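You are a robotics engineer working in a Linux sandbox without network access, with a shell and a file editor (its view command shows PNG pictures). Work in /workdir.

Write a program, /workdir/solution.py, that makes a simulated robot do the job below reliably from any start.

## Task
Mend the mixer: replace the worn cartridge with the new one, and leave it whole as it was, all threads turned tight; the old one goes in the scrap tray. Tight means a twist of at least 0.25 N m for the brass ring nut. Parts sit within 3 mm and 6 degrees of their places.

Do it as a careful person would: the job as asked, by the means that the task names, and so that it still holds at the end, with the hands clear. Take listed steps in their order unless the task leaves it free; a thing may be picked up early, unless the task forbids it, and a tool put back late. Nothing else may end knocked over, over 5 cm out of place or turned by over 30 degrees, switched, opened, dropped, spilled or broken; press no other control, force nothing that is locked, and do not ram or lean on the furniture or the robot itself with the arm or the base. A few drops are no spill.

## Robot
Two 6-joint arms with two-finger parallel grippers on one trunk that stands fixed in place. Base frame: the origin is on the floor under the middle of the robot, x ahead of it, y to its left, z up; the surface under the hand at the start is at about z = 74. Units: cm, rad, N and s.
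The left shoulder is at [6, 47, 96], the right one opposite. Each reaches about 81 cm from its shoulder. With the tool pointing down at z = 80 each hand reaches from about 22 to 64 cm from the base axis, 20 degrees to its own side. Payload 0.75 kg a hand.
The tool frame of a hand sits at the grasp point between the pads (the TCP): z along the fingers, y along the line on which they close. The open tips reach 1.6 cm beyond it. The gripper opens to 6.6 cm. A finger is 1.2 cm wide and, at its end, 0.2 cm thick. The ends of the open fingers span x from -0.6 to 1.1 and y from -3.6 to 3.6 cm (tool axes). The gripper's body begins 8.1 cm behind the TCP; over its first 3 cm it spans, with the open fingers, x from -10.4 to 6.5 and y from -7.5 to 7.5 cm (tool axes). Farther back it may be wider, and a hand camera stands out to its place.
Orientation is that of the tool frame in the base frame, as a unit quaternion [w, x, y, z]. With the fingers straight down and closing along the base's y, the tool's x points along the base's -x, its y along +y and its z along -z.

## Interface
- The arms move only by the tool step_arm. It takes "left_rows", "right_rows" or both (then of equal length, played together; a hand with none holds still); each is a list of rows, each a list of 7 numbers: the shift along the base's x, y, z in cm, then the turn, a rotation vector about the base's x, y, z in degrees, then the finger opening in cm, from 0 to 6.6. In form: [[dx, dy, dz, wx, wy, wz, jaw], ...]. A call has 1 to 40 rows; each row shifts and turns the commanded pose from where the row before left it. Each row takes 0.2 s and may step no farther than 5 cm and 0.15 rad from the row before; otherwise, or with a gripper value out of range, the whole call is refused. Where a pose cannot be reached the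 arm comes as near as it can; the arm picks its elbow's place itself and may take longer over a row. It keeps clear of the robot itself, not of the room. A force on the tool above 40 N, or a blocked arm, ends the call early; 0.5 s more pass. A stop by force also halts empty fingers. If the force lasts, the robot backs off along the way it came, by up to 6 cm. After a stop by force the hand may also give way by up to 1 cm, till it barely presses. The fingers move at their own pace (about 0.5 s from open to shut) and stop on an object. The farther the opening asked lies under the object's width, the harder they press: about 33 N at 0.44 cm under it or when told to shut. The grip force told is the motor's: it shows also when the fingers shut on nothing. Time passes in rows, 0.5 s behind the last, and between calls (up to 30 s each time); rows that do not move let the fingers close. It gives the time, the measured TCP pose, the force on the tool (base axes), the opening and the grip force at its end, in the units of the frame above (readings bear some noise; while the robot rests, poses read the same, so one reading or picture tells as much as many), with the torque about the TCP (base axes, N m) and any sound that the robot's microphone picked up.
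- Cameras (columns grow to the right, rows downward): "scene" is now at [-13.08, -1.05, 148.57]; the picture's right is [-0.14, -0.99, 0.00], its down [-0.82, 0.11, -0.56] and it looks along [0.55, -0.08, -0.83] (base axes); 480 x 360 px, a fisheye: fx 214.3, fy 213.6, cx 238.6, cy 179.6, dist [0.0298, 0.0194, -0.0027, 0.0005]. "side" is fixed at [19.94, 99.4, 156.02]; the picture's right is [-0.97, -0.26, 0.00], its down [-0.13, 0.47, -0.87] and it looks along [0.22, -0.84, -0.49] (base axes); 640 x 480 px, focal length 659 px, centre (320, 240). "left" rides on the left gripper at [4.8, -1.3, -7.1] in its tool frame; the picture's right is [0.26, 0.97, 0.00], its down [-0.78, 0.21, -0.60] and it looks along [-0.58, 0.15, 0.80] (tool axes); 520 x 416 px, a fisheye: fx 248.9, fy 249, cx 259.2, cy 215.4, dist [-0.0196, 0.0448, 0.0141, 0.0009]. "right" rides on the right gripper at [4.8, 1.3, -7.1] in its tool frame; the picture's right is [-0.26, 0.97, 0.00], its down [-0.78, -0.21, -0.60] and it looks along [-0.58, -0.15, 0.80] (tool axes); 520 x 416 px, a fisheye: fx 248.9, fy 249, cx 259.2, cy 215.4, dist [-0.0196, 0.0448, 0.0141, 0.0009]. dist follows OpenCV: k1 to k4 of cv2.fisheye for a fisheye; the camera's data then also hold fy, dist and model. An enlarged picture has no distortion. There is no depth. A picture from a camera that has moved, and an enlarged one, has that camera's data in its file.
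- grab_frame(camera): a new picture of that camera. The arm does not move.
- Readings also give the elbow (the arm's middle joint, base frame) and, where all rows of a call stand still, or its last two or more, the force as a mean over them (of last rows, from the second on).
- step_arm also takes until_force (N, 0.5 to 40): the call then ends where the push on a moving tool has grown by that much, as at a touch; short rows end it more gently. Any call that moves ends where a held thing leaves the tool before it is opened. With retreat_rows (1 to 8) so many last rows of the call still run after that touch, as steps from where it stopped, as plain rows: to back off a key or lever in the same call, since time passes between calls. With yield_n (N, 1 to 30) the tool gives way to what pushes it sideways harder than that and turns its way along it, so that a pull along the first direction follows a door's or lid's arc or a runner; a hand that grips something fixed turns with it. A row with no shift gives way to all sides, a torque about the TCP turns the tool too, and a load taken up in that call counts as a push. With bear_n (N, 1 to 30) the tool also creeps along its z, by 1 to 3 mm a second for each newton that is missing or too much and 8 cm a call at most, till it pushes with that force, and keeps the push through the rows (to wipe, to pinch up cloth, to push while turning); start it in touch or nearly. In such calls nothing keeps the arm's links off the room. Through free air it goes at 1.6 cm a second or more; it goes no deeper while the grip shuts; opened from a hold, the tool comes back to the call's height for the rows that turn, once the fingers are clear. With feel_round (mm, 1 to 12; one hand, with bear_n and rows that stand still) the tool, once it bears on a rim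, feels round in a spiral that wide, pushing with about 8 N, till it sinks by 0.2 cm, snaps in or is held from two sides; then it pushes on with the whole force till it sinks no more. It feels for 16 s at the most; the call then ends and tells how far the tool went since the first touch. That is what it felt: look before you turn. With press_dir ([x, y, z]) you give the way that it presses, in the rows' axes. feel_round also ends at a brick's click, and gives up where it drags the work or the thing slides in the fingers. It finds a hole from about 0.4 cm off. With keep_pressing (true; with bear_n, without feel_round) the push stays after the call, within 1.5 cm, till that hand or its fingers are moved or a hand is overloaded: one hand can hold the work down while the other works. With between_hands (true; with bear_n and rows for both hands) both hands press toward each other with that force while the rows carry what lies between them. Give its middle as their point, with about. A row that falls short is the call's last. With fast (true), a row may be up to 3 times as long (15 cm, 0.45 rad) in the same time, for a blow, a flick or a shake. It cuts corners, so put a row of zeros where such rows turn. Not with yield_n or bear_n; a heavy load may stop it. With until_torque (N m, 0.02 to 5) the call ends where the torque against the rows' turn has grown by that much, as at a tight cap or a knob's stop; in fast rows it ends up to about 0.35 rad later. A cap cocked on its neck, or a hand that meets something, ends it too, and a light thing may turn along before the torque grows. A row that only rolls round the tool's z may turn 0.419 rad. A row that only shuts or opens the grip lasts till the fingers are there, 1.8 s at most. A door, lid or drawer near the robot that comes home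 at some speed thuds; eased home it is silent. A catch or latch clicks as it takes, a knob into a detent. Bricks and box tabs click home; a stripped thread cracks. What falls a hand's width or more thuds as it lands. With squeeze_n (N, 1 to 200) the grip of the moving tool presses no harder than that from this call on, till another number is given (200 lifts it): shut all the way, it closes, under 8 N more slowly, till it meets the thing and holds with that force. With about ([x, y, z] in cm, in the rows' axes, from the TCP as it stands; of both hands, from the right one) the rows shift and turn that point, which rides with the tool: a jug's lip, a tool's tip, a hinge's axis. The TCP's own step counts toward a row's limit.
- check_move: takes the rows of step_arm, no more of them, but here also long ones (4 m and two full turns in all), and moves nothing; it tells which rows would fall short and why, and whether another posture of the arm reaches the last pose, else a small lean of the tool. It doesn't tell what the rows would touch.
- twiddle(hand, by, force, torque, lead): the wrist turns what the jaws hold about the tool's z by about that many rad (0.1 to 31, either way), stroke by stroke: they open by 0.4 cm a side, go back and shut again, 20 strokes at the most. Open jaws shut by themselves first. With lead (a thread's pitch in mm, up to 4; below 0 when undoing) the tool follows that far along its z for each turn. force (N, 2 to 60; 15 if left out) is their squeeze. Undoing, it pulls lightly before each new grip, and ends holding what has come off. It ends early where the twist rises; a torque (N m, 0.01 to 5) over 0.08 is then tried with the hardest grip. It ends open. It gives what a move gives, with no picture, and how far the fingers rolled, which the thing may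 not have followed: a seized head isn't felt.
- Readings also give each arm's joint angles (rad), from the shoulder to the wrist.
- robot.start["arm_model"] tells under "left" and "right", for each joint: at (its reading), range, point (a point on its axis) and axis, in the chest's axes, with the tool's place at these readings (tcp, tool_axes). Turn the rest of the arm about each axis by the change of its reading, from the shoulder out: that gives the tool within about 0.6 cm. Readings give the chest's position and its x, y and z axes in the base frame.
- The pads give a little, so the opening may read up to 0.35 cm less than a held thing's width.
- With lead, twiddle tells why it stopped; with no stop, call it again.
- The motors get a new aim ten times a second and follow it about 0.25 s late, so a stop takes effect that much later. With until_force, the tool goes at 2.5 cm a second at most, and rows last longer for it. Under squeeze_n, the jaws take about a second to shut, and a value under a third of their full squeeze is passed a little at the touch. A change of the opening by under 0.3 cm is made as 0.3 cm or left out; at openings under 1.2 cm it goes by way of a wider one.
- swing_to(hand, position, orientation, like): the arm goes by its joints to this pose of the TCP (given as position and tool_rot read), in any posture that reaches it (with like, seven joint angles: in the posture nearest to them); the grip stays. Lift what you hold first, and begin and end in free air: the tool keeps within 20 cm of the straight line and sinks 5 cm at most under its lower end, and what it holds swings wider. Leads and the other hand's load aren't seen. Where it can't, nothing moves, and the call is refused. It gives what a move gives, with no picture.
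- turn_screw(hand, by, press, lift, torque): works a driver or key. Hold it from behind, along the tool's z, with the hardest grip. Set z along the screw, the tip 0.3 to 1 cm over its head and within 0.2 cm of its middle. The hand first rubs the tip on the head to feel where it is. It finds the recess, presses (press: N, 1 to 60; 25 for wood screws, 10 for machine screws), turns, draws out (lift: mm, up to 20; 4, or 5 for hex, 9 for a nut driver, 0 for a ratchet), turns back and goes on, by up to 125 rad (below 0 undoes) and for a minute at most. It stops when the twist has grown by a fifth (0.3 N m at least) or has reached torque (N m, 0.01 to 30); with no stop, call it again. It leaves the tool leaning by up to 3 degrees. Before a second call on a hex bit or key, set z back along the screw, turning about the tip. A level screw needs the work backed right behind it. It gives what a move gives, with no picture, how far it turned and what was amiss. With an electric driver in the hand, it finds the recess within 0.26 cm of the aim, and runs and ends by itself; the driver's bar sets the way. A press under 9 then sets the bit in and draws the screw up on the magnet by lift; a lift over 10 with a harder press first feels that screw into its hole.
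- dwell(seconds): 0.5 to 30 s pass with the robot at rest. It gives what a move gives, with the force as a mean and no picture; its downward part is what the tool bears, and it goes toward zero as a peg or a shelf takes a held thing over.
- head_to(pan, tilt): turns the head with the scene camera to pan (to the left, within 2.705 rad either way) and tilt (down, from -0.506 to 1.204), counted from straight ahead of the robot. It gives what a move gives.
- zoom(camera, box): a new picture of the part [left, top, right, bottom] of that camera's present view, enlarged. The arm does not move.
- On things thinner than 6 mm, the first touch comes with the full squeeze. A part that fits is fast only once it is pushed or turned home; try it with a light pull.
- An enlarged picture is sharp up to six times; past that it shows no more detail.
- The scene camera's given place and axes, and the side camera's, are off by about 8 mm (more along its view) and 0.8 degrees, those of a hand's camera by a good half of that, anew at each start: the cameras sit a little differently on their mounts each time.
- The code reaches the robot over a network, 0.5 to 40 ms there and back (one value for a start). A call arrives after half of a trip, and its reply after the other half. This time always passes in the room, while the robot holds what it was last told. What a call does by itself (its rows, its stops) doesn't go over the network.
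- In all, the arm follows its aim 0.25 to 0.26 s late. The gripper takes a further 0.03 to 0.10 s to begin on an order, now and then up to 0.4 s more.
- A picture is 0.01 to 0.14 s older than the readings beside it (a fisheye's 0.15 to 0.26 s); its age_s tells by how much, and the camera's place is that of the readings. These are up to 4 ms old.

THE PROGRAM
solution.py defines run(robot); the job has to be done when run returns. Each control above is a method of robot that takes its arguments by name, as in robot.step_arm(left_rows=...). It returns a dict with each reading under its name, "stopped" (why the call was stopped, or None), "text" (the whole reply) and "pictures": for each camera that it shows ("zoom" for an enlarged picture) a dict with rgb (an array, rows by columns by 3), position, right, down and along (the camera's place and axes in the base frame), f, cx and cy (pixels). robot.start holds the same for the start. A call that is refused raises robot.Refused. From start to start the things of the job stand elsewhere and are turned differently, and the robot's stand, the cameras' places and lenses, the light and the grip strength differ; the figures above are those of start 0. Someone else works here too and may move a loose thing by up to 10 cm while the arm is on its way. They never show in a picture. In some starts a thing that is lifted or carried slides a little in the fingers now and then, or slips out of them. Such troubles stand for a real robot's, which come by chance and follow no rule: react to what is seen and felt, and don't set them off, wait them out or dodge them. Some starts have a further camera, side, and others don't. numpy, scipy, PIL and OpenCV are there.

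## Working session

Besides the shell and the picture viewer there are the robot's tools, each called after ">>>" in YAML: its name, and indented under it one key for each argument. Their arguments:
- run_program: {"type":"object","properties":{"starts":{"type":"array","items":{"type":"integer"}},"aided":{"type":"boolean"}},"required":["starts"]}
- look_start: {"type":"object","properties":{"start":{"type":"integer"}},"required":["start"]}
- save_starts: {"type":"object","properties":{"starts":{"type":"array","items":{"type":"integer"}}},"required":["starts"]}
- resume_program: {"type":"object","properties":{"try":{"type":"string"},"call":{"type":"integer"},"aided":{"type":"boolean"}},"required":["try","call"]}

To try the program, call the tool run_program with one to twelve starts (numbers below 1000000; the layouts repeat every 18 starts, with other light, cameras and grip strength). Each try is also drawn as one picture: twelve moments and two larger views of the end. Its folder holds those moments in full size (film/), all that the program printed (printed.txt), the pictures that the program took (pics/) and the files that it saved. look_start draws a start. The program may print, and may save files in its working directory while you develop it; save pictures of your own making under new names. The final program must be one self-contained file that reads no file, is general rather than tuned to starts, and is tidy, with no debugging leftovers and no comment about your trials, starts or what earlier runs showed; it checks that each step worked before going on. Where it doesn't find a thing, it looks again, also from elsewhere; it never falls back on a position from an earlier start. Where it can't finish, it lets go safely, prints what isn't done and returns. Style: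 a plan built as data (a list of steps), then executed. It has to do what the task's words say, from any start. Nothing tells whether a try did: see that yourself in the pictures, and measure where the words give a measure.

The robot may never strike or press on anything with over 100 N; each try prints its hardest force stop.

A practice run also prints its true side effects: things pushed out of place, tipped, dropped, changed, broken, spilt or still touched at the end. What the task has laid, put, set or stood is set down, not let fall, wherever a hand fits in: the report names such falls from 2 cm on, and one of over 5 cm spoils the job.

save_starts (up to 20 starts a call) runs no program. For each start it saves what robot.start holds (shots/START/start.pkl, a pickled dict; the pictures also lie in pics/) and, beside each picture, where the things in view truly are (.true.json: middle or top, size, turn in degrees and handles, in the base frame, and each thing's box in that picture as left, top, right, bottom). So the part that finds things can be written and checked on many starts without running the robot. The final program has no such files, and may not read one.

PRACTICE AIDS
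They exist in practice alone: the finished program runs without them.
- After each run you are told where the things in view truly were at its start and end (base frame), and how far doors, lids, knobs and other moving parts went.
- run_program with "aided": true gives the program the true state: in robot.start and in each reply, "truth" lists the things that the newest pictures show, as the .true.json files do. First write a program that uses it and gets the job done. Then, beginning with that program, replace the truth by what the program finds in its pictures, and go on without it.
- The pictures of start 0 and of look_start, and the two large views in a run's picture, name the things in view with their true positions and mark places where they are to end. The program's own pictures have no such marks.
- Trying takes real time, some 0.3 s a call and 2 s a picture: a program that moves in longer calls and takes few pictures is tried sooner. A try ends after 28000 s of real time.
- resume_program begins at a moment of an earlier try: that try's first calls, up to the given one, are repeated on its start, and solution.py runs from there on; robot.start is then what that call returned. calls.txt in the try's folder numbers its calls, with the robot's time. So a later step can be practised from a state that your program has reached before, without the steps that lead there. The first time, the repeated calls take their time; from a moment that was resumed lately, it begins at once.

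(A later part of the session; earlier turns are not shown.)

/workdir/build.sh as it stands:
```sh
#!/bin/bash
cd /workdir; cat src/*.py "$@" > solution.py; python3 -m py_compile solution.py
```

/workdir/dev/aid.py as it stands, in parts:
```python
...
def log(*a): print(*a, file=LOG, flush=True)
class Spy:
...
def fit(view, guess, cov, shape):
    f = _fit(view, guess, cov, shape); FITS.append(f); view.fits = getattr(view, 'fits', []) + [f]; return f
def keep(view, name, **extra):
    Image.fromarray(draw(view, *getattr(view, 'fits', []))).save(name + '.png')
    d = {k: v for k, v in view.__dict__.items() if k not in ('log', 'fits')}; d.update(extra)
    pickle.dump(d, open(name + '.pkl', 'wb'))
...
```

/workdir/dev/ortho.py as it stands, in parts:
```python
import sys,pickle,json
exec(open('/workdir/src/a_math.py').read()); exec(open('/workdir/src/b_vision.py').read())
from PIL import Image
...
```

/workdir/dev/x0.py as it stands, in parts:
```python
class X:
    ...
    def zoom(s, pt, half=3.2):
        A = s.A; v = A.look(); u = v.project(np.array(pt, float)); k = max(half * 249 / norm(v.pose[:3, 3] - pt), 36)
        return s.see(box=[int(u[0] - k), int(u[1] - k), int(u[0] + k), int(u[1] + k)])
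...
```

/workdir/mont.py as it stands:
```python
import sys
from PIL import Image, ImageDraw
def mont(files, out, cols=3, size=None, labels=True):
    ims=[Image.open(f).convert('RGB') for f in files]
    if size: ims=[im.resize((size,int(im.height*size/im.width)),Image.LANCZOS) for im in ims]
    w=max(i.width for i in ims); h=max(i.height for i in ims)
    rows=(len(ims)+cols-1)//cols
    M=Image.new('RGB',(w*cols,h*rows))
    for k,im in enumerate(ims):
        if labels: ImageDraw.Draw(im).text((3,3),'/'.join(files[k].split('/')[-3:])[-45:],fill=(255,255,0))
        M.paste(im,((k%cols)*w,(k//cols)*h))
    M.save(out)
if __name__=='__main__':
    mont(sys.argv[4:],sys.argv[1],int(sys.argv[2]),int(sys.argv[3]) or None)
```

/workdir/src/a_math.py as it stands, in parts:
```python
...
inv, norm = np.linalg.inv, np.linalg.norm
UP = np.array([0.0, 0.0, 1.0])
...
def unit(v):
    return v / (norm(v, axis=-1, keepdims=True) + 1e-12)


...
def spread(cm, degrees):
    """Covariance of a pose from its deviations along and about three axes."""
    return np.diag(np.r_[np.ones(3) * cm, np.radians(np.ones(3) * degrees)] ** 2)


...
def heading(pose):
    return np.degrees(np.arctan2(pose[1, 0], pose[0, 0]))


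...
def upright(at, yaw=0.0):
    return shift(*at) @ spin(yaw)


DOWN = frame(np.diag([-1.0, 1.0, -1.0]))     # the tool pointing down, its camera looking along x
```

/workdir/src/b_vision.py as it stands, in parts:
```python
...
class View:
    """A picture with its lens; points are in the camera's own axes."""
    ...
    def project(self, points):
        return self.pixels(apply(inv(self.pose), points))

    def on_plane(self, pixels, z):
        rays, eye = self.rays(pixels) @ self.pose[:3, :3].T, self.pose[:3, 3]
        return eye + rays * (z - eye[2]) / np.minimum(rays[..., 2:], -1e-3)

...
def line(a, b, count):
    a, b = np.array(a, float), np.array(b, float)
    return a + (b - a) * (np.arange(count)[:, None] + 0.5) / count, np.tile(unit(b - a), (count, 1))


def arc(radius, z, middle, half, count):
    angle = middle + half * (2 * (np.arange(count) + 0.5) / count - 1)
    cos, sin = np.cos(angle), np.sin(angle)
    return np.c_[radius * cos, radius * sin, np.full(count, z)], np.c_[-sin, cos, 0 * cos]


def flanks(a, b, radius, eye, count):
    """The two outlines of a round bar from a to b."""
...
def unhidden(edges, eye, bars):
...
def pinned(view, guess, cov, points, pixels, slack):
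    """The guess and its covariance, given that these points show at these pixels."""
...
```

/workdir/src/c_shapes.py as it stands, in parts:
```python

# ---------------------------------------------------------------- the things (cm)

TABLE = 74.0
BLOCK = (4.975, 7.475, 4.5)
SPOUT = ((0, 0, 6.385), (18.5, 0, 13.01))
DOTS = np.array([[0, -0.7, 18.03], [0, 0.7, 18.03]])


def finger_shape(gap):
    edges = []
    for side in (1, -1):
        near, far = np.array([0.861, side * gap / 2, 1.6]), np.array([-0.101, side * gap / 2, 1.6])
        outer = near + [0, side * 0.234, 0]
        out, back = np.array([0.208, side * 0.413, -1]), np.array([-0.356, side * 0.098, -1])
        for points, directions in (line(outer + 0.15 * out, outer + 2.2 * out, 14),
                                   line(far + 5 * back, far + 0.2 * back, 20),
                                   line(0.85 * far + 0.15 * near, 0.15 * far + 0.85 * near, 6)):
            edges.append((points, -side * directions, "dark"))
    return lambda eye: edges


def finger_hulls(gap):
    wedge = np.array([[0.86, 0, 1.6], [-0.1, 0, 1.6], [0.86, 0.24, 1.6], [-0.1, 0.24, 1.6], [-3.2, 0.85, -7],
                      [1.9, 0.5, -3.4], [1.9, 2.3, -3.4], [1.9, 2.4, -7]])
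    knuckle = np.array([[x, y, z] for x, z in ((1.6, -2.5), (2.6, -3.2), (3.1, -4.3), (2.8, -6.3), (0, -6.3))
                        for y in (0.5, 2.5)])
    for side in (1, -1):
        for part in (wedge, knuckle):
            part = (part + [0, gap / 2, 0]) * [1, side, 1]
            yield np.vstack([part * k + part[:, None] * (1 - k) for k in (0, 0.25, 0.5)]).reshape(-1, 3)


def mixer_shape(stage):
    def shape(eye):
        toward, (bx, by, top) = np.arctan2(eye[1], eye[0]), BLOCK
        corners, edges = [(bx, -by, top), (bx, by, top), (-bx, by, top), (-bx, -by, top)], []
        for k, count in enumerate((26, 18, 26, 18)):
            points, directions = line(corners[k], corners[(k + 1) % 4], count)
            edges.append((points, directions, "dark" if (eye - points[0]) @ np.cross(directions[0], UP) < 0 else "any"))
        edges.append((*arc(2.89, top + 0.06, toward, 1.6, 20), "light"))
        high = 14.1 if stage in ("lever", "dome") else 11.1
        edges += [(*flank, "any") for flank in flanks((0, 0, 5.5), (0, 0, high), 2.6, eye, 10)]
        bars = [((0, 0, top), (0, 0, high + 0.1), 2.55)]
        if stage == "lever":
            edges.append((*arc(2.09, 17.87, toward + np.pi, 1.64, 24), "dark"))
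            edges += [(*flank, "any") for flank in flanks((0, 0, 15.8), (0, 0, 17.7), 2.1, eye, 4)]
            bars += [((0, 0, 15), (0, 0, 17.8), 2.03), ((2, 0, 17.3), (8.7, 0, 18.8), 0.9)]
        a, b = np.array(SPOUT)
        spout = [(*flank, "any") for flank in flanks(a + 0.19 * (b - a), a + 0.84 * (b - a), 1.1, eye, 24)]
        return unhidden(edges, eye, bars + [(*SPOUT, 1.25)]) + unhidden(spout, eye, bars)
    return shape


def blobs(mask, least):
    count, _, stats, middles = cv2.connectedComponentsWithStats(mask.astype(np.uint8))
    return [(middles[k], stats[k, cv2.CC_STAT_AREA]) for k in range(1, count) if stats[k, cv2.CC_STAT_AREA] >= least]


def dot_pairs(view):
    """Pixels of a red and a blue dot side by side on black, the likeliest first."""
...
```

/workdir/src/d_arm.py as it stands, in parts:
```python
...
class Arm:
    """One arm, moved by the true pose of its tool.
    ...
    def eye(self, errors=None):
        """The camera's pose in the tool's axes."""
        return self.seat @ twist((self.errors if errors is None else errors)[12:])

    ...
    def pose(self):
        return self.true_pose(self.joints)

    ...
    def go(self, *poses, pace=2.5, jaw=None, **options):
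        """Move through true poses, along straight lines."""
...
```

View /tmp/m.png

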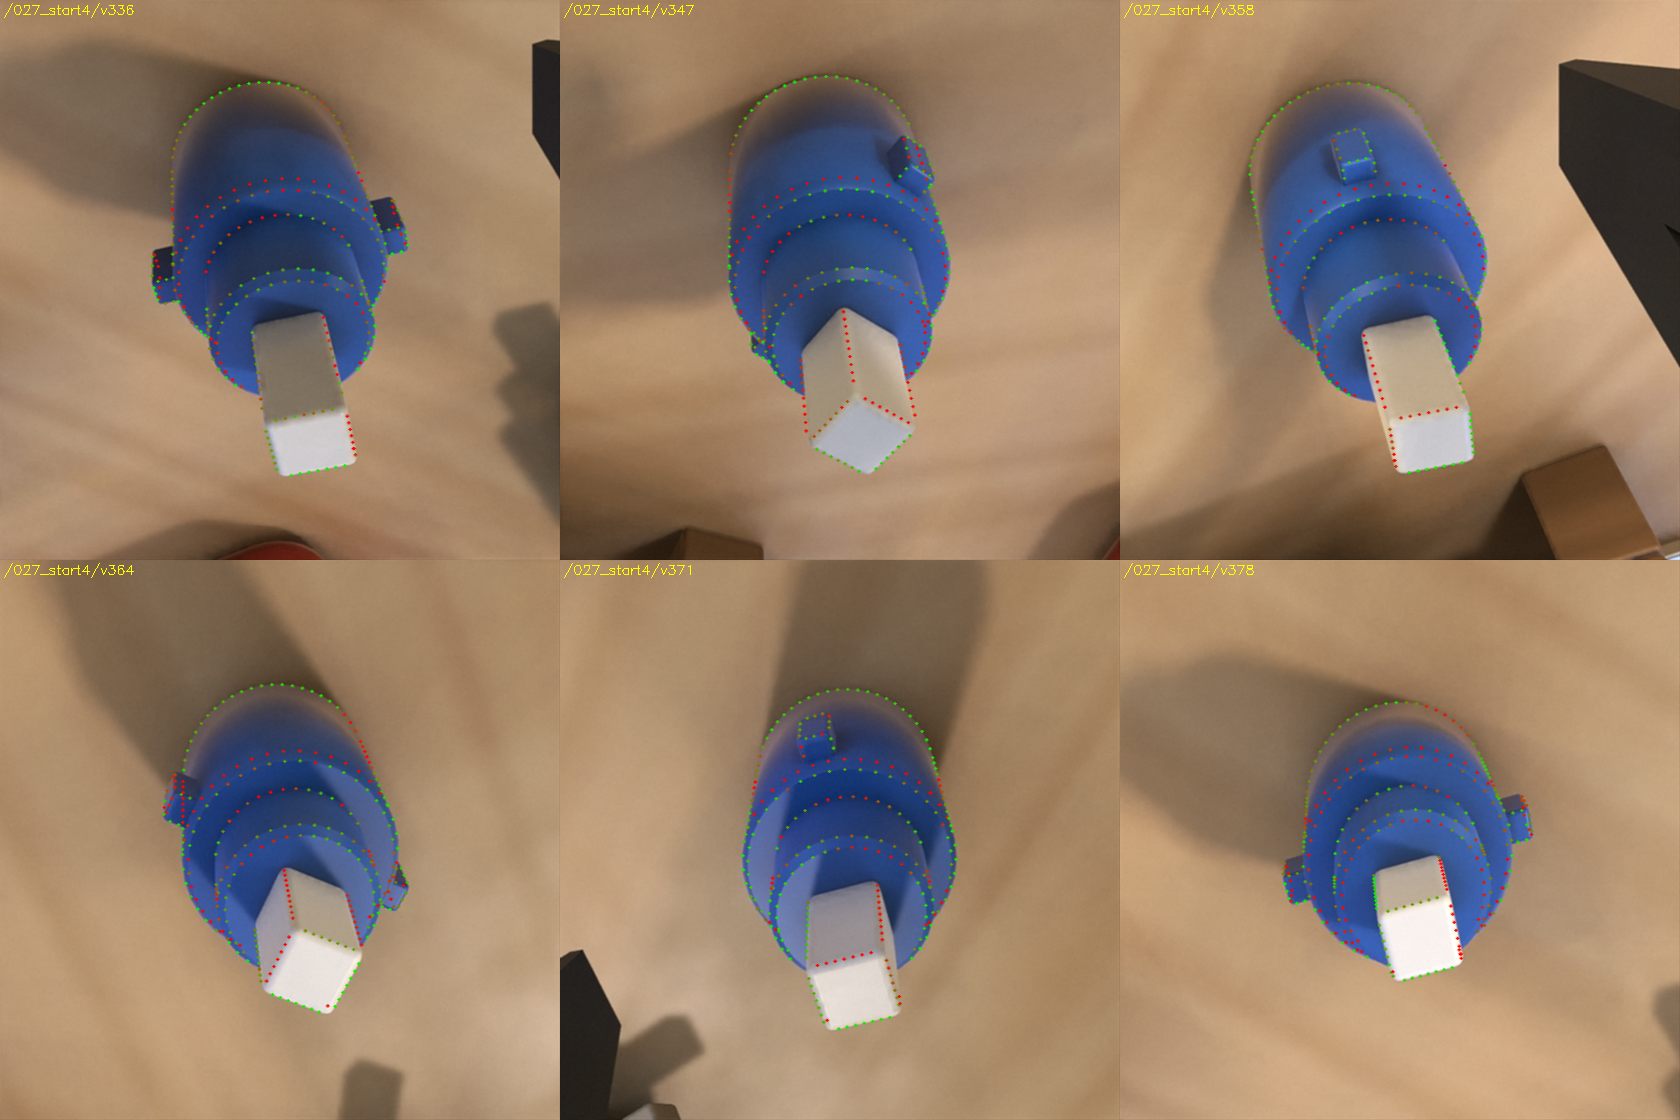

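```bash
cd /workdir && python3 - <<'EOF'
s=open('src/c_shapes.py').read()
a=s.index('def finger_shape'); b=s.index('def mixer_shape'); c=s.index('def blobs')
head='''

# ---------------------------------------------------------------- the things (cm)
# The mixer's axes stand on the table under its body, x along the spout. A part's axes stand at its foot.

TABLE = 74.0
BLOCK = (4.99, 7.495, 4.43)
SPOUT = ((0, 0, 6.373), (18.5, 0, 13.094))
LEVER_ARM = ((2.3, 0, 1.8), (8.6, 0, 3.2))
DOTS = np.array([[0, -0.7, 2.53], [0, 0.7, 2.53]])


def ring(radius, z, count, kind="any"):
    return *arc(radius, z, 0, np.pi, count), kind


def near_rim(radius, z, eye, count, kind="any"):
    return *arc(radius, z, np.arctan2(eye[1], eye[0]), 1.4, count), kind


def walls(radius, low, high, eye, count):
    return [(*flank, "any") for flank in flanks((0, 0, low), (0, 0, high), radius, eye, count)]


def oblong(x, y, z, counts):
    corners = [(x, -y, z), (x, y, z), (-x, y, z), (-x, -y, z)]
    return [(*line(corners[k], corners[(k + 1) % 4], counts[k % 2]), "any") for k in range(4)]


def post(radius, low, high):
    return (0, 0, low), (0, 0, high), radius


def mixer_edges(eye):
    a, b = np.array(SPOUT)
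    return [*oblong(*BLOCK, (26, 18)), near_rim(2.911, 4.96, eye, 24, "light"), *walls(2.6, 5.5, 11, eye, 10),
            *[(*flank, "any") for flank in flanks(a + 0.19 * (b - a), a + 0.84 * (b - a), 1.091, eye, 24)],
            ring(2.6, 11.2, 48), near_rim(1.845, 11.2, eye, 16), *walls(1.845, 11.4, 13, eye, 4),
            ring(1.845, 13.2, 36), ring(1.639, 13.2, 36)]


def cartridge_edges(eye):
    edges = [near_rim(1.5, 0.1, eye, 20), *walls(1.5, 0.2, 3.3, eye, 12), ring(1.5, 3.43, 32), ring(1.418, 3.595, 32),
             near_rim(1.05, 3.595, eye, 12), *walls(1.05, 3.9, 4.8, eye, 4), ring(1.05, 4.883, 28), ring(0.95, 5.0, 28),
             *oblong(0.441, 0.441, 6.745, (7, 7))]
    edges += [edge for edge in oblong(0.46, 0.46, 5.03, (7, 7)) if (eye - edge[0][0]) @ np.cross(edge[1][0], UP) > 0]
    for x in (1, -1):
        edges.append((*line((1.81 * x, -0.16, 3.27), (1.81 * x, 0.16, 3.27), 3), "any"))
        for y in (1, -1):
            edges += [(*line(a, b, count), "any") for a, b, count in (
                ((0.436 * x, 0.436 * y, 5.1), (0.436 * x, 0.436 * y, 6.6), 6),
                ((1.53 * x, 0.205 * y, 3.27), (1.78 * x, 0.205 * y, 3.27), 2),
                ((1.81 * x, 0.205 * y, 3.22), (1.81 * x, 0.205 * y, 2.44), 3))]
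    return edges


def nut_edges(eye):
    return [ring(2.155, 1.99, 48), ring(2.215, 1.92, 48), ring(1.107, 1.99, 40), near_rim(2.19, 0, eye, 20)]


def dome_edges(eye):
    return [ring(1.132, 4.0, 50), near_rim(2.604, 3.134, eye, 30), near_rim(2.6, 0.05, eye, 20),
            *walls(2.6, 0.2, 3.0, eye, 6)]


def lever_edges(eye):
    edges = [ring(2.096, 2.3, 48), ring(1.9, 2.505, 40), near_rim(2.096, 0, eye, 20), *walls(2.096, 0.2, 2.1, eye, 5)]
    for dot, kind in zip(DOTS, ("red", "blue")):
        points, directions, _ = ring(0.297, 0, 14)
        edges.append((points + dot, directions, kind))
    return edges


@dataclass(eq=False)
class Part:
    name: str
    edges: object           # its outline, as a function of the eye's place
    bars: list              # round bars that fill it
    home: float = 0.0       # height of its foot in the whole mixer
    grip: float = 0.0       # height above the foot at which the hand takes it
    width: float = 0.0      # its width there
    meets: float = 0.0      # height above home at which it first meets the mixer
    period: int = 0         # degrees after which it is the same again; 0 if it is round

    def shape(self, eye):
        return unhidden(self.edges(eye), eye, self.bars)

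    def skin(self, wider=0.0):
        """Points on the surface of each of its bars."""
        for a, b, radius in self.bars:
            a, b = np.array(a, float), np.array(b, float)
            side = unit(np.cross(b - a, [0.1, 1, 0]))
            rim = (radius + wider) * ring(1, 0, 16)[0][:, :2] @ [side, np.cross(unit(b - a), side)]
            yield (np.linspace(a, b, int(norm(b - a) / 1.5) + 2)[:, None] + rim).reshape(-1, 3)


CARTRIDGE_BARS = [post(1.47, 0, 3.4), post(1.0, 3.4, 4.85), post(0.5, 4.85, 6.7)]
MIXER = Part("mixer", mixer_edges, [post(2.55, 4.5, 11.15), post(1.8, 11.15, 13.1), (*SPOUT, 1.05)], period=360)
WORN = Part("worn cartridge", cartridge_edges, CARTRIDGE_BARS, 10.2, 5.5, 2.1, 3.0, 180)
NEW = Part("new cartridge", cartridge_edges, CARTRIDGE_BARS, 10.2, 5.5, 2.1, 3.0, 180)
NUT = Part("ring nut", nut_edges, [post(2.13, 0, 1.88)], 12.2, 2.0, 4.45, 1.4)
DOME = Part("dome cover", dome_edges, [post(2.55, -0.05, 3.0), post(1.9, 3.0, 3.6)], 11.2, 2.5, 5.2, 3.0)
LEVER = Part("lever", lever_edges, [post(2.04, 0, 2.25), (*LEVER_ARM, 0.9)], 15.57, 1.9, 4.2, 1.4, 360)


def mixer_shape(parts):
    """The mixer with these parts at home. A cartridge has play in it, so its own edges are left out."""
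    bars = MIXER.bars + [(a + UP * part.home, b + UP * part.home, r) for part in parts for a, b, r in part.bars]

    def shape(eye):
        edges = mixer_edges(eye)
        for part in parts:
            if part not in (WORN, NEW):
                edges += [(points + UP * part.home, *rest) for points, *rest in part.edges(eye - UP * part.home)]
        return unhidden(edges, eye, bars)
    return shape


'''
open('src/c_shapes.py','w').write(head+s[a:b]+s[c:])
s=open('src/a_math.py').read(); open('src/a_math.py','w').write('from dataclasses import dataclass\n\n'+s)
EOF
cat > dev/e8.py <<'EOF'
def run(robot):
    robot = Spy(robot); arms = [Arm(robot, n) for n in ('left', 'right')]
    for A, y in zip(arms, (44, -44)):
        log(A.name, A.pose[:3, 3]); A.go(upright((27, y, 106)) @ DOWN, pace=4); log(A.pose[:3, 3])
    r = robot.head_to(pan=0, tilt=.95); log(r['text'][-300:], list(r['pictures']) if 'pictures' in r else None); robot.dwell(seconds=.6)
    v = View(robot.grab_frame(camera='scene')['pictures']['scene']); keep(v, 'scene', truth=dict(robot.truth))
    def z(name, x0, x1, y0, y1):
        u = v.project(np.array([[x, y, 74] for x in (x0, x1) for y in (y0, (y0 + y1) / 2, y1)])); box = [*np.floor(u.min(0)), *np.ceil(u.max(0))]
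        w = View(robot.zoom(camera='scene', box=[int(b) for b in box])['pictures']['zoom']); keep(w, name, truth=dict(robot.truth)); log(box, w.size, w.focal)
    z('all', 12, 80, -48, 48); z('R', 15, 80, -45, 3); z('L', 15, 80, -3, 45); z('M', 35, 85, -35, 0)
EOF
./build.sh dev/aid.py dev/e8.py
```

```text
(no output)
```

>>> run_program:
  starts: [0,1,2,3,4,5,6,7,8,9,10,11]
  aided: true

```text
start 0: the program ran to its end; ended at 8 s after 9 calls; force stops 0; side effects: none; picture: runs/033_start0/film.png
truly, at the start (base frame, cm): new cartridge middle [54.9, -2.7, 77.4], turned 103.0 degrees; dome cover middle [42.0, -17.0, 87.2], turned -125.0 degrees; mixer lever middle [44.6, -18.8, 91.4], turned -125.0 degrees; scrap tray top [35.1, -5.5, 74.4], turned -173.0 degrees; scrap tray middle [35.1, -5.5, 75.2], turned -173.0 degrees
truly, at the end (base frame, cm): new cartridge middle [54.9, -2.7, 77.4], turned 103.0 degrees; dome cover middle [42.0, -17.0, 87.2], turned -125.0 degrees; mixer lever middle [44.6, -18.8, 91.4], turned -125.0 degrees; scrap tray top [35.1, -5.5, 74.4], turned -173.0 degrees

start 1: the program ran to its end; ended at 8 s after 9 calls; force stops 0; side effects: none; picture: runs/033_start1/film.png
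truly, at the start (base frame, cm): new cartridge middle [39.6, 12.3, 77.4], turned 63.0 degrees; dome cover middle [37.0, -7.0, 87.2], turned -125.0 degrees; mixer lever middle [39.6, -8.8, 91.4], turned -125.0 degrees; scrap tray top [44.2, 25.9, 74.4], turned -67.0 degrees; scrap tray middle [44.2, 25.9, 75.2], turned -67.0 degrees; tap leaflet middle [68.6, 21.0, 87.3], turned -76.0 degrees
truly, at the end (base frame, cm): new cartridge middle [39.6, 12.3, 77.4], turned 63.0 degrees; dome cover middle [37.0, -7.0, 87.2], turned -125.0 degrees; mixer lever middle [39.6, -8.8, 91.4], turned -125.0 degrees; scrap tray top [44.2, 25.9, 74.4], turned -67.0 degrees; scrap tray middle [44.2, 25.9, 75.2], turned -67.0 degrees; dome nut middle [51.0, 62.0, 75.0], turned 90.0 degrees

start 2: the program ran to its end; ended at 9 s after 9 calls; force stops 0; side effects: none; picture: runs/033_start2/film.png
truly, at the start (base frame, cm): new cartridge middle [37.5, 15.6, 77.4], turned 39.0 degrees; dome cover middle [42.0, -7.0, 87.2], turned -125.0 degrees; mixer lever middle [44.6, -8.8, 91.4], turned -125.0 degrees; scrap tray top [51.9, 14.5, 74.4], turned 75.0 degrees; scrap tray middle [51.9, 14.5, 75.2], turned 75.0 degrees
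truly, at the end (base frame, cm): new cartridge middle [37.5, 15.6, 77.4], turned 39.0 degrees; dome cover middle [42.0, -7.0, 87.2], turned -125.0 degrees; mixer lever middle [44.6, -8.8, 91.4], turned -125.0 degrees; scrap tray top [51.9, 14.5, 74.4], turned 75.0 degrees

start 3: the program ran to its end; ended at 9 s after 9 calls; force stops 0; side effects: none; picture: runs/033_start3/film.png
truly, at the start (base frame, cm): new cartridge middle [39.1, 6.5, 77.4], turned -81.0 degrees; dome cover middle [47.0, -12.0, 87.2], turned -125.0 degrees; mixer lever middle [49.6, -13.8, 91.4], turned -125.0 degrees; scrap tray top [55.6, 17.9, 74.4], turned 94.0 degrees; scrap tray middle [55.6, 17.9, 75.2], turned 94.0 degrees
truly, at the end (base frame, cm): new cartridge middle [39.1, 6.5, 77.4], turned -81.0 degrees; dome cover middle [47.0, -12.0, 87.2], turned -125.0 degrees; mixer lever middle [49.6, -13.8, 91.4], turned -125.0 degrees; scrap tray top [55.6, 17.9, 74.4], turned 94.0 degrees

start 4: the program ran to its end; ended at 8 s after 9 calls; force stops 0; side effects: none; picture: runs/033_start4/film.png
truly, at the start (base frame, cm): new cartridge middle [33.8, 0.0, 77.4], turned -139.0 degrees; dome cover middle [42.0, -12.0, 87.2], turned -125.0 degrees; mixer lever middle [44.6, -13.8, 91.4], turned -125.0 degrees; scrap tray top [48.1, 7.8, 74.4], turned -122.0 degrees; scrap tray middle [48.1, 7.8, 75.2], turned -122.0 degrees
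truly, at the end (base frame, cm): new cartridge middle [33.8, 0.0, 77.4], turned -139.0 degrees; dome cover middle [42.0, -12.0, 87.2], turned -125.0 degrees; mixer lever middle [44.6, -13.8, 91.4], turned -125.0 degrees; scrap tray top [48.1, 7.8, 74.4], turned -122.0 degrees

start 5: the program ran to its end; ended at 8 s after 9 calls; force stops 0; side effects: none; picture: runs/033_start5/film.png
truly, at the start (base frame, cm): new cartridge middle [32.0, 11.2, 77.4], turned -74.0 degrees; dome cover middle [37.0, -7.0, 87.2], turned -125.0 degrees; mixer lever middle [39.6, -8.8, 91.4], turned -125.0 degrees; scrap tray top [45.5, 16.5, 74.4], turned 46.0 degrees; scrap tray middle [45.5, 16.5, 75.2], turned 46.0 degrees
truly, at the end (base frame, cm): new cartridge middle [32.0, 11.2, 77.4], turned -74.0 degrees; dome cover middle [37.0, -7.0, 87.2], turned -125.0 degrees; mixer lever middle [39.6, -8.8, 91.4], turned -125.0 degrees; scrap tray top [45.5, 16.5, 74.4], turned 46.0 degrees; fork grid middle [58.5, -48.0, 75.3], turned 0.0 degrees

start 6: the program ran to its end; ended at 9 s after 9 calls; force stops 0; side effects: none; picture: runs/033_start6/film.png
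truly, at the start (base frame, cm): new cartridge middle [56.8, -3.6, 77.4], turned 146.0 degrees; dome cover middle [47.0, -22.0, 87.2], turned -125.0 degrees; mixer lever middle [49.6, -23.8, 91.4], turned -125.0 degrees; scrap tray top [45.5, 9.1, 74.4], turned -83.0 degrees; scrap tray middle [45.5, 9.1, 75.2], turned -83.0 degrees
truly, at the end (base frame, cm): new cartridge middle [56.8, -3.6, 77.4], turned 146.0 degrees; dome cover middle [47.0, -22.0, 87.2], turned -125.0 degrees; mixer lever middle [49.6, -23.8, 91.4], turned -125.0 degrees; scrap tray top [45.5, 9.1, 74.4], turned -83.0 degrees

start 7: the program ran to its end; ended at 8 s after 9 calls; force stops 0; side effects: none; picture: runs/033_start7/film.png
truly, at the start (base frame, cm): new cartridge middle [28.6, -12.2, 77.4], turned -22.0 degrees; dome cover middle [42.0, -17.0, 87.2], turned -125.0 degrees; mixer lever middle [44.6, -18.8, 91.4], turned -125.0 degrees; scrap tray top [33.5, -1.4, 74.4], turned 113.0 degrees; scrap tray middle [33.5, -1.4, 75.2], turned 113.0 degrees; fork grid middle [63.5, -45.5, 75.3], turned 0.0 degrees; tap leaflet middle [61.6, 16.5, 87.3], turned -91.0 degrees; fork grid middle [63.5, -58.0, 75.3], turned 0.0 degrees
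truly, at the end (base frame, cm): new cartridge middle [28.6, -12.2, 77.4], turned -22.0 degrees; dome cover middle [42.0, -17.0, 87.2], turned -125.0 degrees; mixer lever middle [44.6, -18.8, 91.4], turned -125.0 degrees; scrap tray top [33.5, -1.4, 74.4], turned 113.0 degrees

start 8: the program ran to its end; ended at 8 s after 9 calls; force stops 0; side effects: none; picture: runs/033_start8/film.png
truly, at the start (base frame, cm): new cartridge middle [52.0, 5.7, 77.4], turned -135.0 degrees; dome cover middle [42.0, -12.0, 87.2], turned -125.0 degrees; mixer lever middle [44.6, -13.8, 91.4], turned -125.0 degrees; scrap tray top [39.8, 26.1, 74.4], turned -90.0 degrees; scrap tray middle [39.8, 26.1, 75.2], turned -90.0 degrees
truly, at the end (base frame, cm): new cartridge middle [52.0, 5.7, 77.4], turned -135.0 degrees; dome cover middle [42.0, -12.0, 87.2], turned -125.0 degrees; mixer lever middle [44.6, -13.8, 91.4], turned -125.0 degrees; scrap tray top [39.8, 26.1, 74.4], turned -90.0 degrees; scrap tray middle [39.8, 26.1, 75.2], turned -90.0 degrees

start 9: the program ran to its end; ended at 8 s after 9 calls; force stops 0; side effects: none; picture: runs/033_start9/film.png
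truly, at the start (base frame, cm): new cartridge middle [47.6, -2.9, 77.4], turned 107.0 degrees; dome cover middle [47.0, -17.0, 87.2], turned -125.0 degrees; mixer lever middle [49.6, -18.8, 91.4], turned -125.0 degrees; scrap tray top [51.5, 9.3, 74.4], turned -88.0 degrees; scrap tray middle [51.5, 9.3, 75.2], turned -88.0 degrees
truly, at the end (base frame, cm): new cartridge middle [47.6, -2.9, 77.4], turned 107.0 degrees; dome cover middle [47.0, -17.0, 87.2], turned -125.0 degrees; mixer lever middle [49.6, -18.8, 91.4], turned -125.0 degrees; scrap tray top [51.5, 9.3, 74.4], turned -88.0 degrees

start 10: the program ran to its end; ended at 9 s after 9 calls; force stops 0; side effects: none; picture: runs/033_start10/film.png
truly, at the start (base frame, cm): new cartridge middle [30.4, -2.9, 77.4], turned -35.0 degrees; dome cover middle [42.0, -7.0, 87.2], turned -125.0 degrees; mixer lever middle [44.6, -8.8, 91.4], turned -125.0 degrees; scrap tray top [33.8, 15.6, 74.4], turned 158.0 degrees; scrap tray middle [33.8, 15.6, 75.2], turned 158.0 degrees
truly, at the end (base frame, cm): new cartridge middle [30.4, -2.9, 77.4], turned -35.0 degrees; dome cover middle [42.0, -7.0, 87.2], turned -125.0 degrees; mixer lever middle [44.6, -8.8, 91.4], turned -125.0 degrees; scrap tray top [33.8, 15.6, 74.4], turned 158.0 degrees; scrap tray middle [33.8, 15.6, 75.2], turned 158.0 degrees

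start 11: the program ran to its end; ended at 9 s after 9 calls; force stops 0; side effects: none; picture: runs/033_start11/film.png
truly, at the start (base frame, cm): new cartridge middle [27.2, 0.8, 77.4], turned -165.0 degrees; dome cover middle [37.0, -12.0, 87.2], turned -125.0 degrees; mixer lever middle [39.6, -13.8, 91.4], turned -125.0 degrees; scrap tray top [38.4, 26.7, 74.4], turned -80.0 degrees; scrap tray middle [38.4, 26.7, 75.2], turned -80.0 degrees; tap leaflet middle [61.6, 10.3, 87.3], turned -75.0 degrees
truly, at the end (base frame, cm): new cartridge middle [27.2, 0.8, 77.4], turned -165.0 degrees; dome cover middle [37.0, -12.0, 87.2], turned -125.0 degrees; mixer lever middle [39.6, -13.8, 91.4], turned -125.0 degrees; scrap tray top [38.4, 26.7, 74.4], turned -80.0 degrees; scrap tray middle [38.4, 26.7, 75.2], turned -80.0 degrees; fork grid middle [58.5, -40.5, 75.3], turned 0.0 degrees
```

>>> run_program:
  starts: [30,31,32,33,34,35]
  aided: true

```text
start 30: the program ran to its end; ended at 8 s after 9 calls; force stops 0; side effects: none; picture: runs/034_start30/film.png
truly, at the start (base frame, cm): new cartridge middle [50.0, -7.0, 77.4], turned 0.0 degrees; dome cover middle [42.0, -22.0, 87.2], turned -125.0 degrees; mixer lever middle [44.6, -23.8, 91.4], turned -125.0 degrees; scrap tray top [35.3, 11.3, 74.4], turned -78.0 degrees; scrap tray middle [35.3, 11.3, 75.2], turned -78.0 degrees
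truly, at the end (base frame, cm): new cartridge middle [50.0, -7.0, 77.4], turned 0.0 degrees; dome cover middle [42.0, -22.0, 87.2], turned -125.0 degrees; mixer lever middle [44.6, -23.8, 91.4], turned -125.0 degrees; scrap tray top [35.3, 11.3, 74.4], turned -78.0 degrees; ring burr middle [56.0, 54.5, 75.0], turned -90.0 degrees

start 31: the program ran to its end; ended at 8 s after 9 calls; force stops 0; side effects: none; picture: runs/034_start31/film.png
truly, at the start (base frame, cm): new cartridge middle [34.7, 1.6, 77.4], turned -159.0 degrees; dome cover middle [42.0, -12.0, 87.2], turned -125.0 degrees; mixer lever middle [44.6, -13.8, 91.4], turned -125.0 degrees; scrap tray top [32.7, 18.7, 74.4], turned -94.0 degrees; scrap tray middle [32.7, 18.7, 75.2], turned -94.0 degrees
truly, at the end (base frame, cm): new cartridge middle [34.7, 1.6, 77.4], turned -159.0 degrees; dome cover middle [42.0, -12.0, 87.2], turned -125.0 degrees; mixer lever middle [44.6, -13.8, 91.4], turned -125.0 degrees; scrap tray top [32.7, 18.7, 74.4], turned -94.0 degrees; scrap tray middle [32.7, 18.7, 75.2], turned -94.0 degrees

start 32: the program ran to its end; ended at 7 s after 9 calls; force stops 0; side effects: none; picture: runs/034_start32/film.png
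truly, at the start (base frame, cm): new cartridge middle [35.8, -7.9, 77.4], turned 76.0 degrees; dome cover middle [42.0, -22.0, 87.2], turned -125.0 degrees; mixer lever middle [44.6, -23.8, 91.4], turned -125.0 degrees; scrap tray top [34.2, 3.1, 74.4], turned 106.0 degrees; dome nut middle [56.0, 47.0, 75.0], turned 90.0 degrees; ring burr middle [56.0, 54.5, 75.0], turned -90.0 degrees; burr shaft middle [55.5, 63.0, 79.8], turned -90.0 degrees; setting wheel middle [64.5, 47.0, 74.4], turned -90.0 degrees; crank knob middle [73.5, 48.5, 76.1], turned 90.0 degrees
truly, at the end (base frame, cm): new cartridge middle [35.8, -7.9, 77.4], turned 76.0 degrees; dome cover middle [42.0, -22.0, 87.2], turned -125.0 degrees; mixer lever middle [44.6, -23.8, 91.4], turned -125.0 degrees; scrap tray top [34.2, 3.1, 74.4], turned 106.0 degrees; dome nut middle [56.0, 47.0, 75.0], turned 90.0 degrees; ring burr middle [56.0, 54.5, 75.0], turned -90.0 degrees

start 33: the program ran to its end; ended at 9 s after 9 calls; force stops 0; side effects: none; picture: runs/034_start33/film.png
truly, at the start (base frame, cm): new cartridge middle [47.9, 7.1, 77.4], turned -83.0 degrees; dome cover middle [47.0, -17.0, 87.2], turned -125.0 degrees; mixer lever middle [49.6, -18.8, 91.4], turned -125.0 degrees; scrap tray top [51.9, 19.5, 74.4], turned 119.0 degrees; scrap tray middle [51.9, 19.5, 75.2], turned 119.0 degrees
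truly, at the end (base frame, cm): new cartridge middle [47.9, 7.1, 77.4], turned -83.0 degrees; dome cover middle [47.0, -17.0, 87.2], turned -125.0 degrees; mixer lever middle [49.6, -18.8, 91.4], turned -125.0 degrees; scrap tray top [51.9, 19.5, 74.4], turned 119.0 degrees

start 34: the program ran to its end; ended at 8 s after 9 calls; force stops 0; side effects: none; picture: runs/034_start34/film.png
truly, at the start (base frame, cm): new cartridge middle [52.3, -4.3, 77.4], turned 48.0 degrees; dome cover middle [47.0, -17.0, 87.2], turned -125.0 degrees; mixer lever middle [49.6, -18.8, 91.4], turned -125.0 degrees; scrap tray top [52.3, 10.7, 74.4], turned -129.0 degrees; scrap tray middle [52.3, 10.7, 75.2], turned -129.0 degrees
truly, at the end (base frame, cm): new cartridge middle [52.3, -4.3, 77.4], turned 48.0 degrees; dome cover middle [47.0, -17.0, 87.2], turned -125.0 degrees; mixer lever middle [49.6, -18.8, 91.4], turned -125.0 degrees; scrap tray top [52.3, 10.7, 74.4], turned -129.0 degrees

start 35: the program ran to its end; ended at 8 s after 9 calls; force stops 0; side effects: none; picture: runs/034_start35/film.png
truly, at the start (base frame, cm): new cartridge middle [29.0, -8.5, 77.4], turned 59.0 degrees; dome cover middle [42.0, -12.0, 87.2], turned -125.0 degrees; mixer lever middle [44.6, -13.8, 91.4], turned -125.0 degrees; scrap tray top [43.9, 7.4, 74.4], turned 71.0 degrees; scrap tray middle [43.9, 7.4, 75.2], turned 71.0 degrees
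truly, at the end (base frame, cm): new cartridge middle [29.0, -8.5, 77.4], turned 59.0 degrees; dome cover middle [42.0, -12.0, 87.2], turned -125.0 degrees; mixer lever middle [44.6, -13.8, 91.4], turned -125.0 degrees; scrap tray top [43.9, 7.4, 74.4], turned 71.0 degrees
```

```bash
cd /workdir && grep -v "#" runs/033_start0/log.txt | cut -c1-200 | tail -5; python3 mont.py /tmp/m.png 4 480 runs/033_start{0,1,2,3,6,7,9,10,11}/all.png runs/034_start{30,32,35}/all.png
```

```text
head pan, tilt: [-0.002, 0.951] []
[np.float64(117.0), np.float64(120.0), np.float64(359.0), np.float64(244.0)] [480 480] [372.5 372.5]
[np.float64(229.0), np.float64(120.0), np.float64(351.0), np.float64(236.0)] [480 480] [758.3 758.3]
[np.float64(125.0), np.float64(120.0), np.float64(247.0), np.float64(236.0)] [480 480] [756.3 756.3]
[np.float64(237.0), np.float64(115.0), np.float64(319.0), np.float64(190.0)] [480 480] [1167.8 1167.8]
```

View /tmp/m.png

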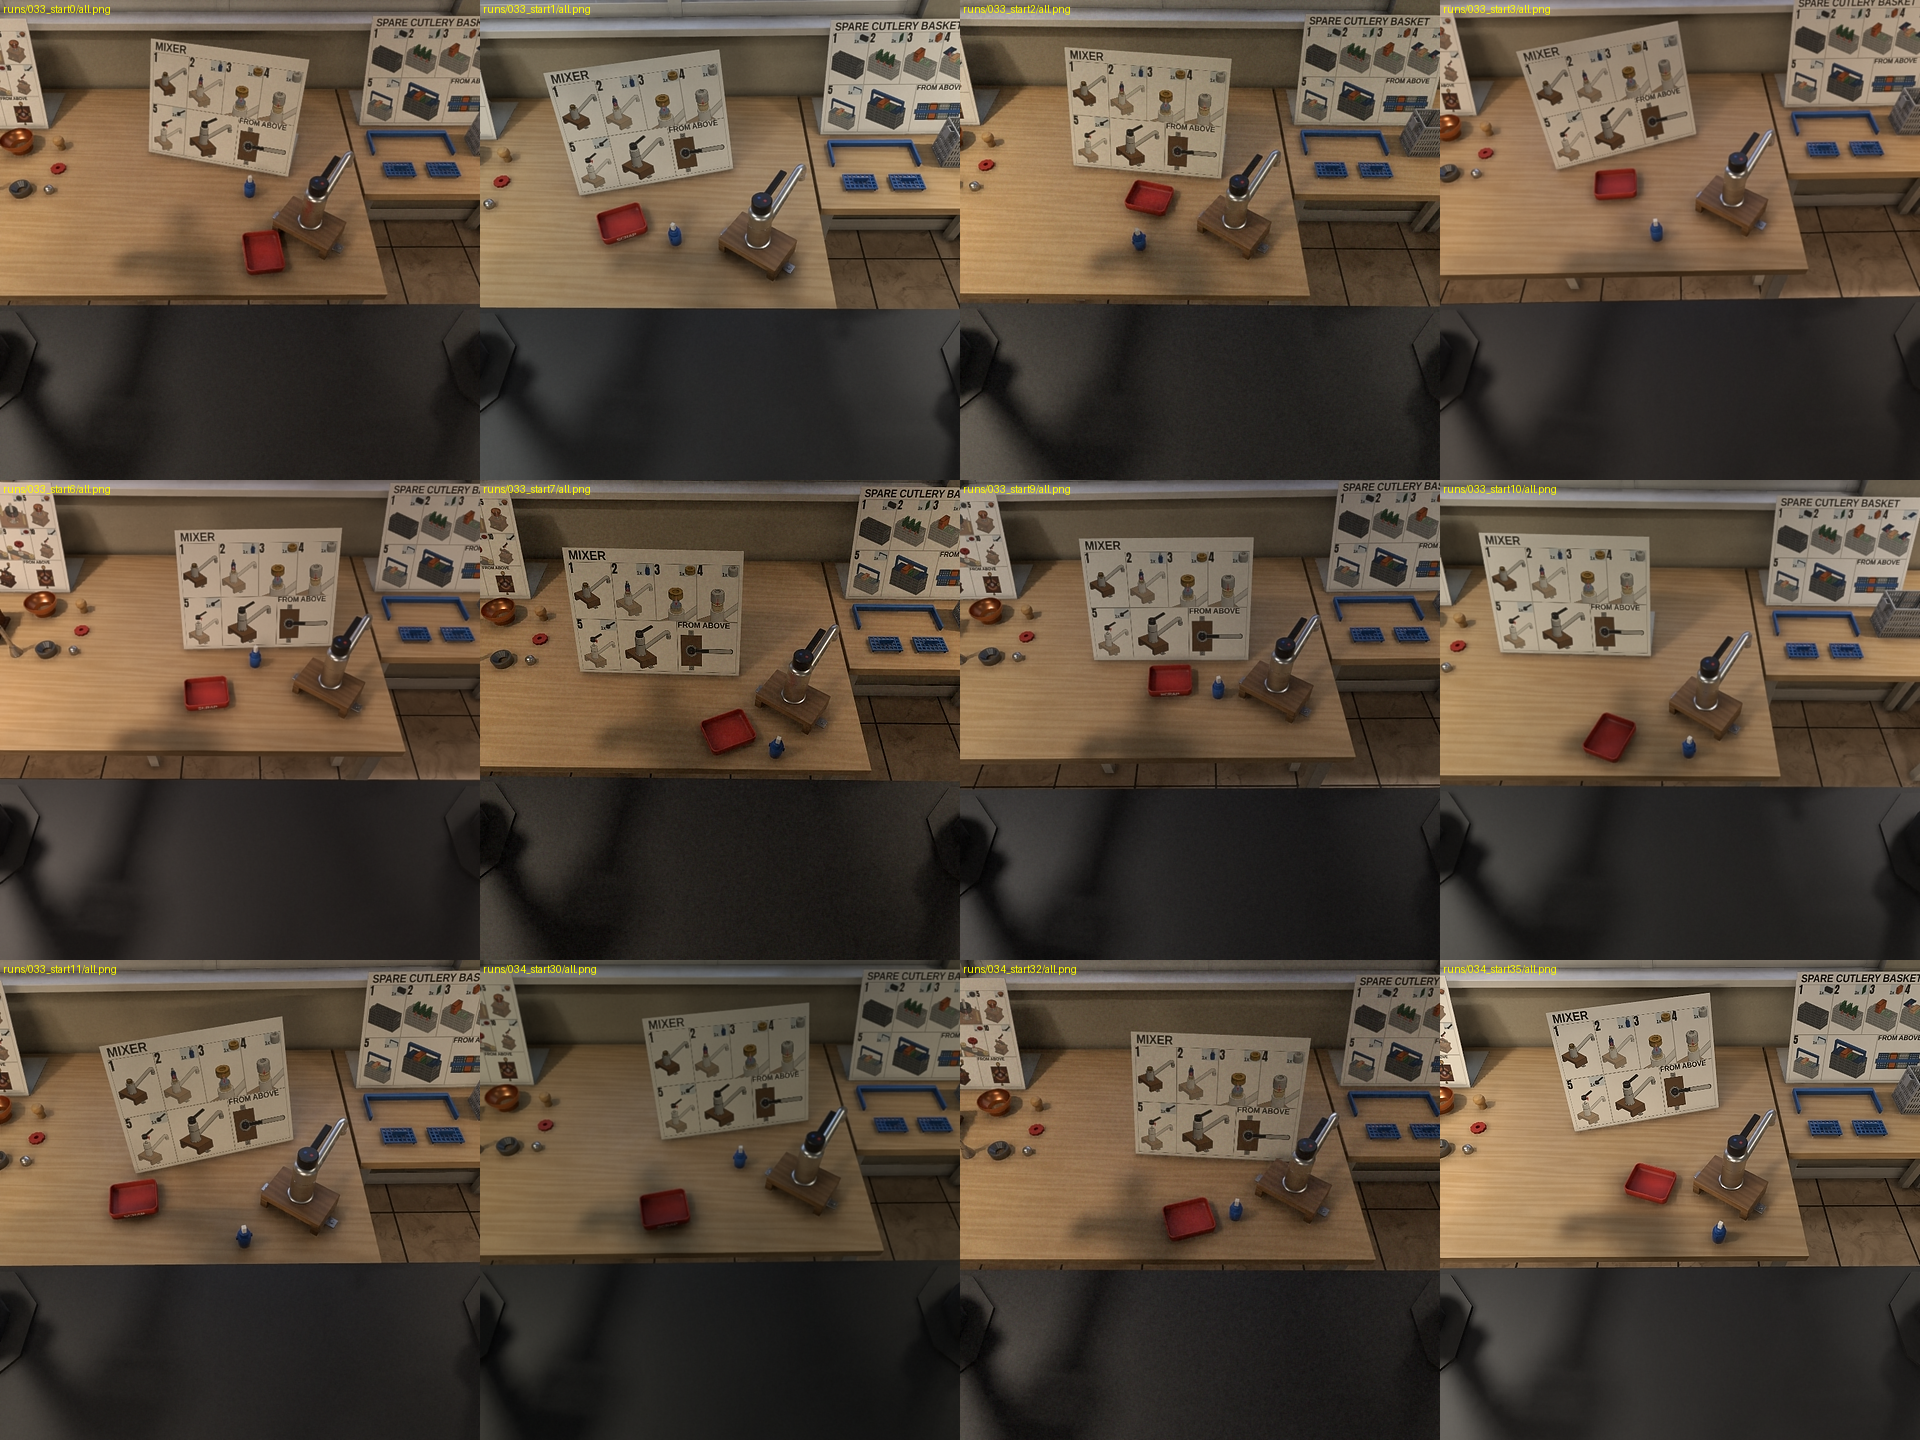

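```bash
cd /workdir; cat > dev/off.py <<'EOF'
import sys,pickle,glob,json,time
for f in sorted(glob.glob('/workdir/src/*.py')): exec(compile(open(f).read(),f,'exec'))
from PIL import Image
np.set_printoptions(precision=2,suppress=True,linewidth=200)
def load(p):
    d=pickle.load(open(p,'rb')); v=View.__new__(View); v.__dict__.update(d); v.name=p
    v.log=cv2.GaussianBlur(np.log(v.rgb.astype(np.float32)+25),(0,0),0.6); return v
SC=[f'/workdir/runs/033_start{k}' for k in range(12)]+[f'/workdir/runs/034_start{k}' for k in range(30,36)]
def sheet(ims,cols,out='/tmp/m.png'):
    h=max(i.shape[0] for i in ims); w=max(i.shape[1] for i in ims); ims=[np.pad(i,((0,h-i.shape[0]),(0,w-i.shape[1]),(0,0))) for i in ims]
    while len(ims)%cols: ims.append(0*ims[0])
    Image.fromarray(np.vstack([np.hstack(ims[i:i+cols]) for i in range(0,len(ims),cols)]).astype(np.uint8)).save(out)
def drawfit(v,f,size=400,pad=15):
    p=f.pixels; c=(p.min(0)+p.max(0))/2; h=(p.max(0)-p.min(0)).max()+2*pad; x0,y0=c-h/2; k=size/h
    im=cv2.warpAffine(v.rgb,np.array([[k,0,-x0*k],[0,k,-y0*k]]),(size,size),flags=cv2.INTER_CUBIC)
    for u,g in zip(p,f.matches): cv2.circle(im,tuple(int(a) for a in np.round((u-[x0,y0])*k*16)),14,(int(255*(1-g)),int(255*g),0),-1,cv2.LINE_AA,4)
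    return im
EOF
cat > /tmp/t.py <<'EOF'
exec(open('/workdir/dev/off.py').read())
ims=[]
WH=mixer_shape([WORN,NUT,DOME,LEVER])
for d in SC:
    v=load(d+'/R.pkl'); T=np.array(v.truth['dome cover']['centre'][:2]); out=[]
    for pair in dot_pairs(v)[:4]:
        P=v.on_plane(pair,TABLE+18.1); s=P[1]-P[0]
        g=upright((*P.mean(0)[:2],TABLE),np.degrees(np.arctan2(s[1],s[0]))-90)
        g,cov=pinned(v,inv(v.pose)@g,spread((2,2,.8),(.8,.8,8)),DOTS+UP*LEVER.home,pair,1.0)
        t=time.time(); f=fit(v,g,cov,WH); W=v.pose@f.pose
        out.append(f'[sep {norm(s):.2f} sc {f.score:.0f} sh {f.share:.2f} d{W[:2,3]-T} z{W[2,3]:.1f} yaw {heading(W):.1f} {time.time()-t:.2f}s]')
        if len(out)==1: ims.append(drawfit(v,f,300))
    print(d[-7:],*out)
sheet(ims,6)
EOF
python3 /tmp/t.py
```

```text
_start0 [sep 1.36 sc 255 sh 0.67 d[0.5  0.18] z72.4 yaw -34.9 1.15s]
_start1
_start2 [sep 1.40 sc 267 sh 0.68 d[-0.08 -0.86] z73.5 yaw -35.2 1.02s]
_start3
_start4
_start5
_start6
_start7 [sep 1.39 sc 284 sh 0.74 d[ 1.13 -0.39] z74.1 yaw -35.8 1.04s]
_start8 [sep 1.34 sc 268 sh 0.69 d[ 0.46 -0.49] z72.3 yaw -35.3 1.05s]
_start9
start10 [sep 1.39 sc 264 sh 0.67 d[0.17 1.08] z72.7 yaw -34.9 1.05s]
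start11 [sep 1.43 sc 279 sh 0.72 d[-0.63 -1.54] z75.5 yaw -34.9 1.07s]
start30
start31 [sep 1.41 sc 256 sh 0.65 d[-0.16  0.65] z74.3 yaw -34.9 1.09s]
start32 [sep 1.39 sc 243 sh 0.65 d[-1.1 -0.2] z73.5 yaw -35.1 1.15s]
start33
start34
start35 [sep 1.39 sc 277 sh 0.71 d[-0.68  0.07] z73.9 yaw -34.9 1.24s]
```

```bash
cd /workdir && cat > /tmp/t.py <<'EOF'
exec(open('/workdir/dev/off.py').read())
ims=[]
for d in SC:
    v=load(d+'/R.pkl'); T=v.truth['dome cover']['centre']; u=v.project(np.array([T[0],T[1],91.])).astype(int)
    ims.append(cv2.resize(v.rgb[u[1]-50:u[1]+50,u[0]-50:u[0]+50],None,fx=2.6,fy=2.6,interpolation=cv2.INTER_CUBIC))
sheet(ims,6)
EOF
python3 /tmp/t.py
```

```text
(no output)
```

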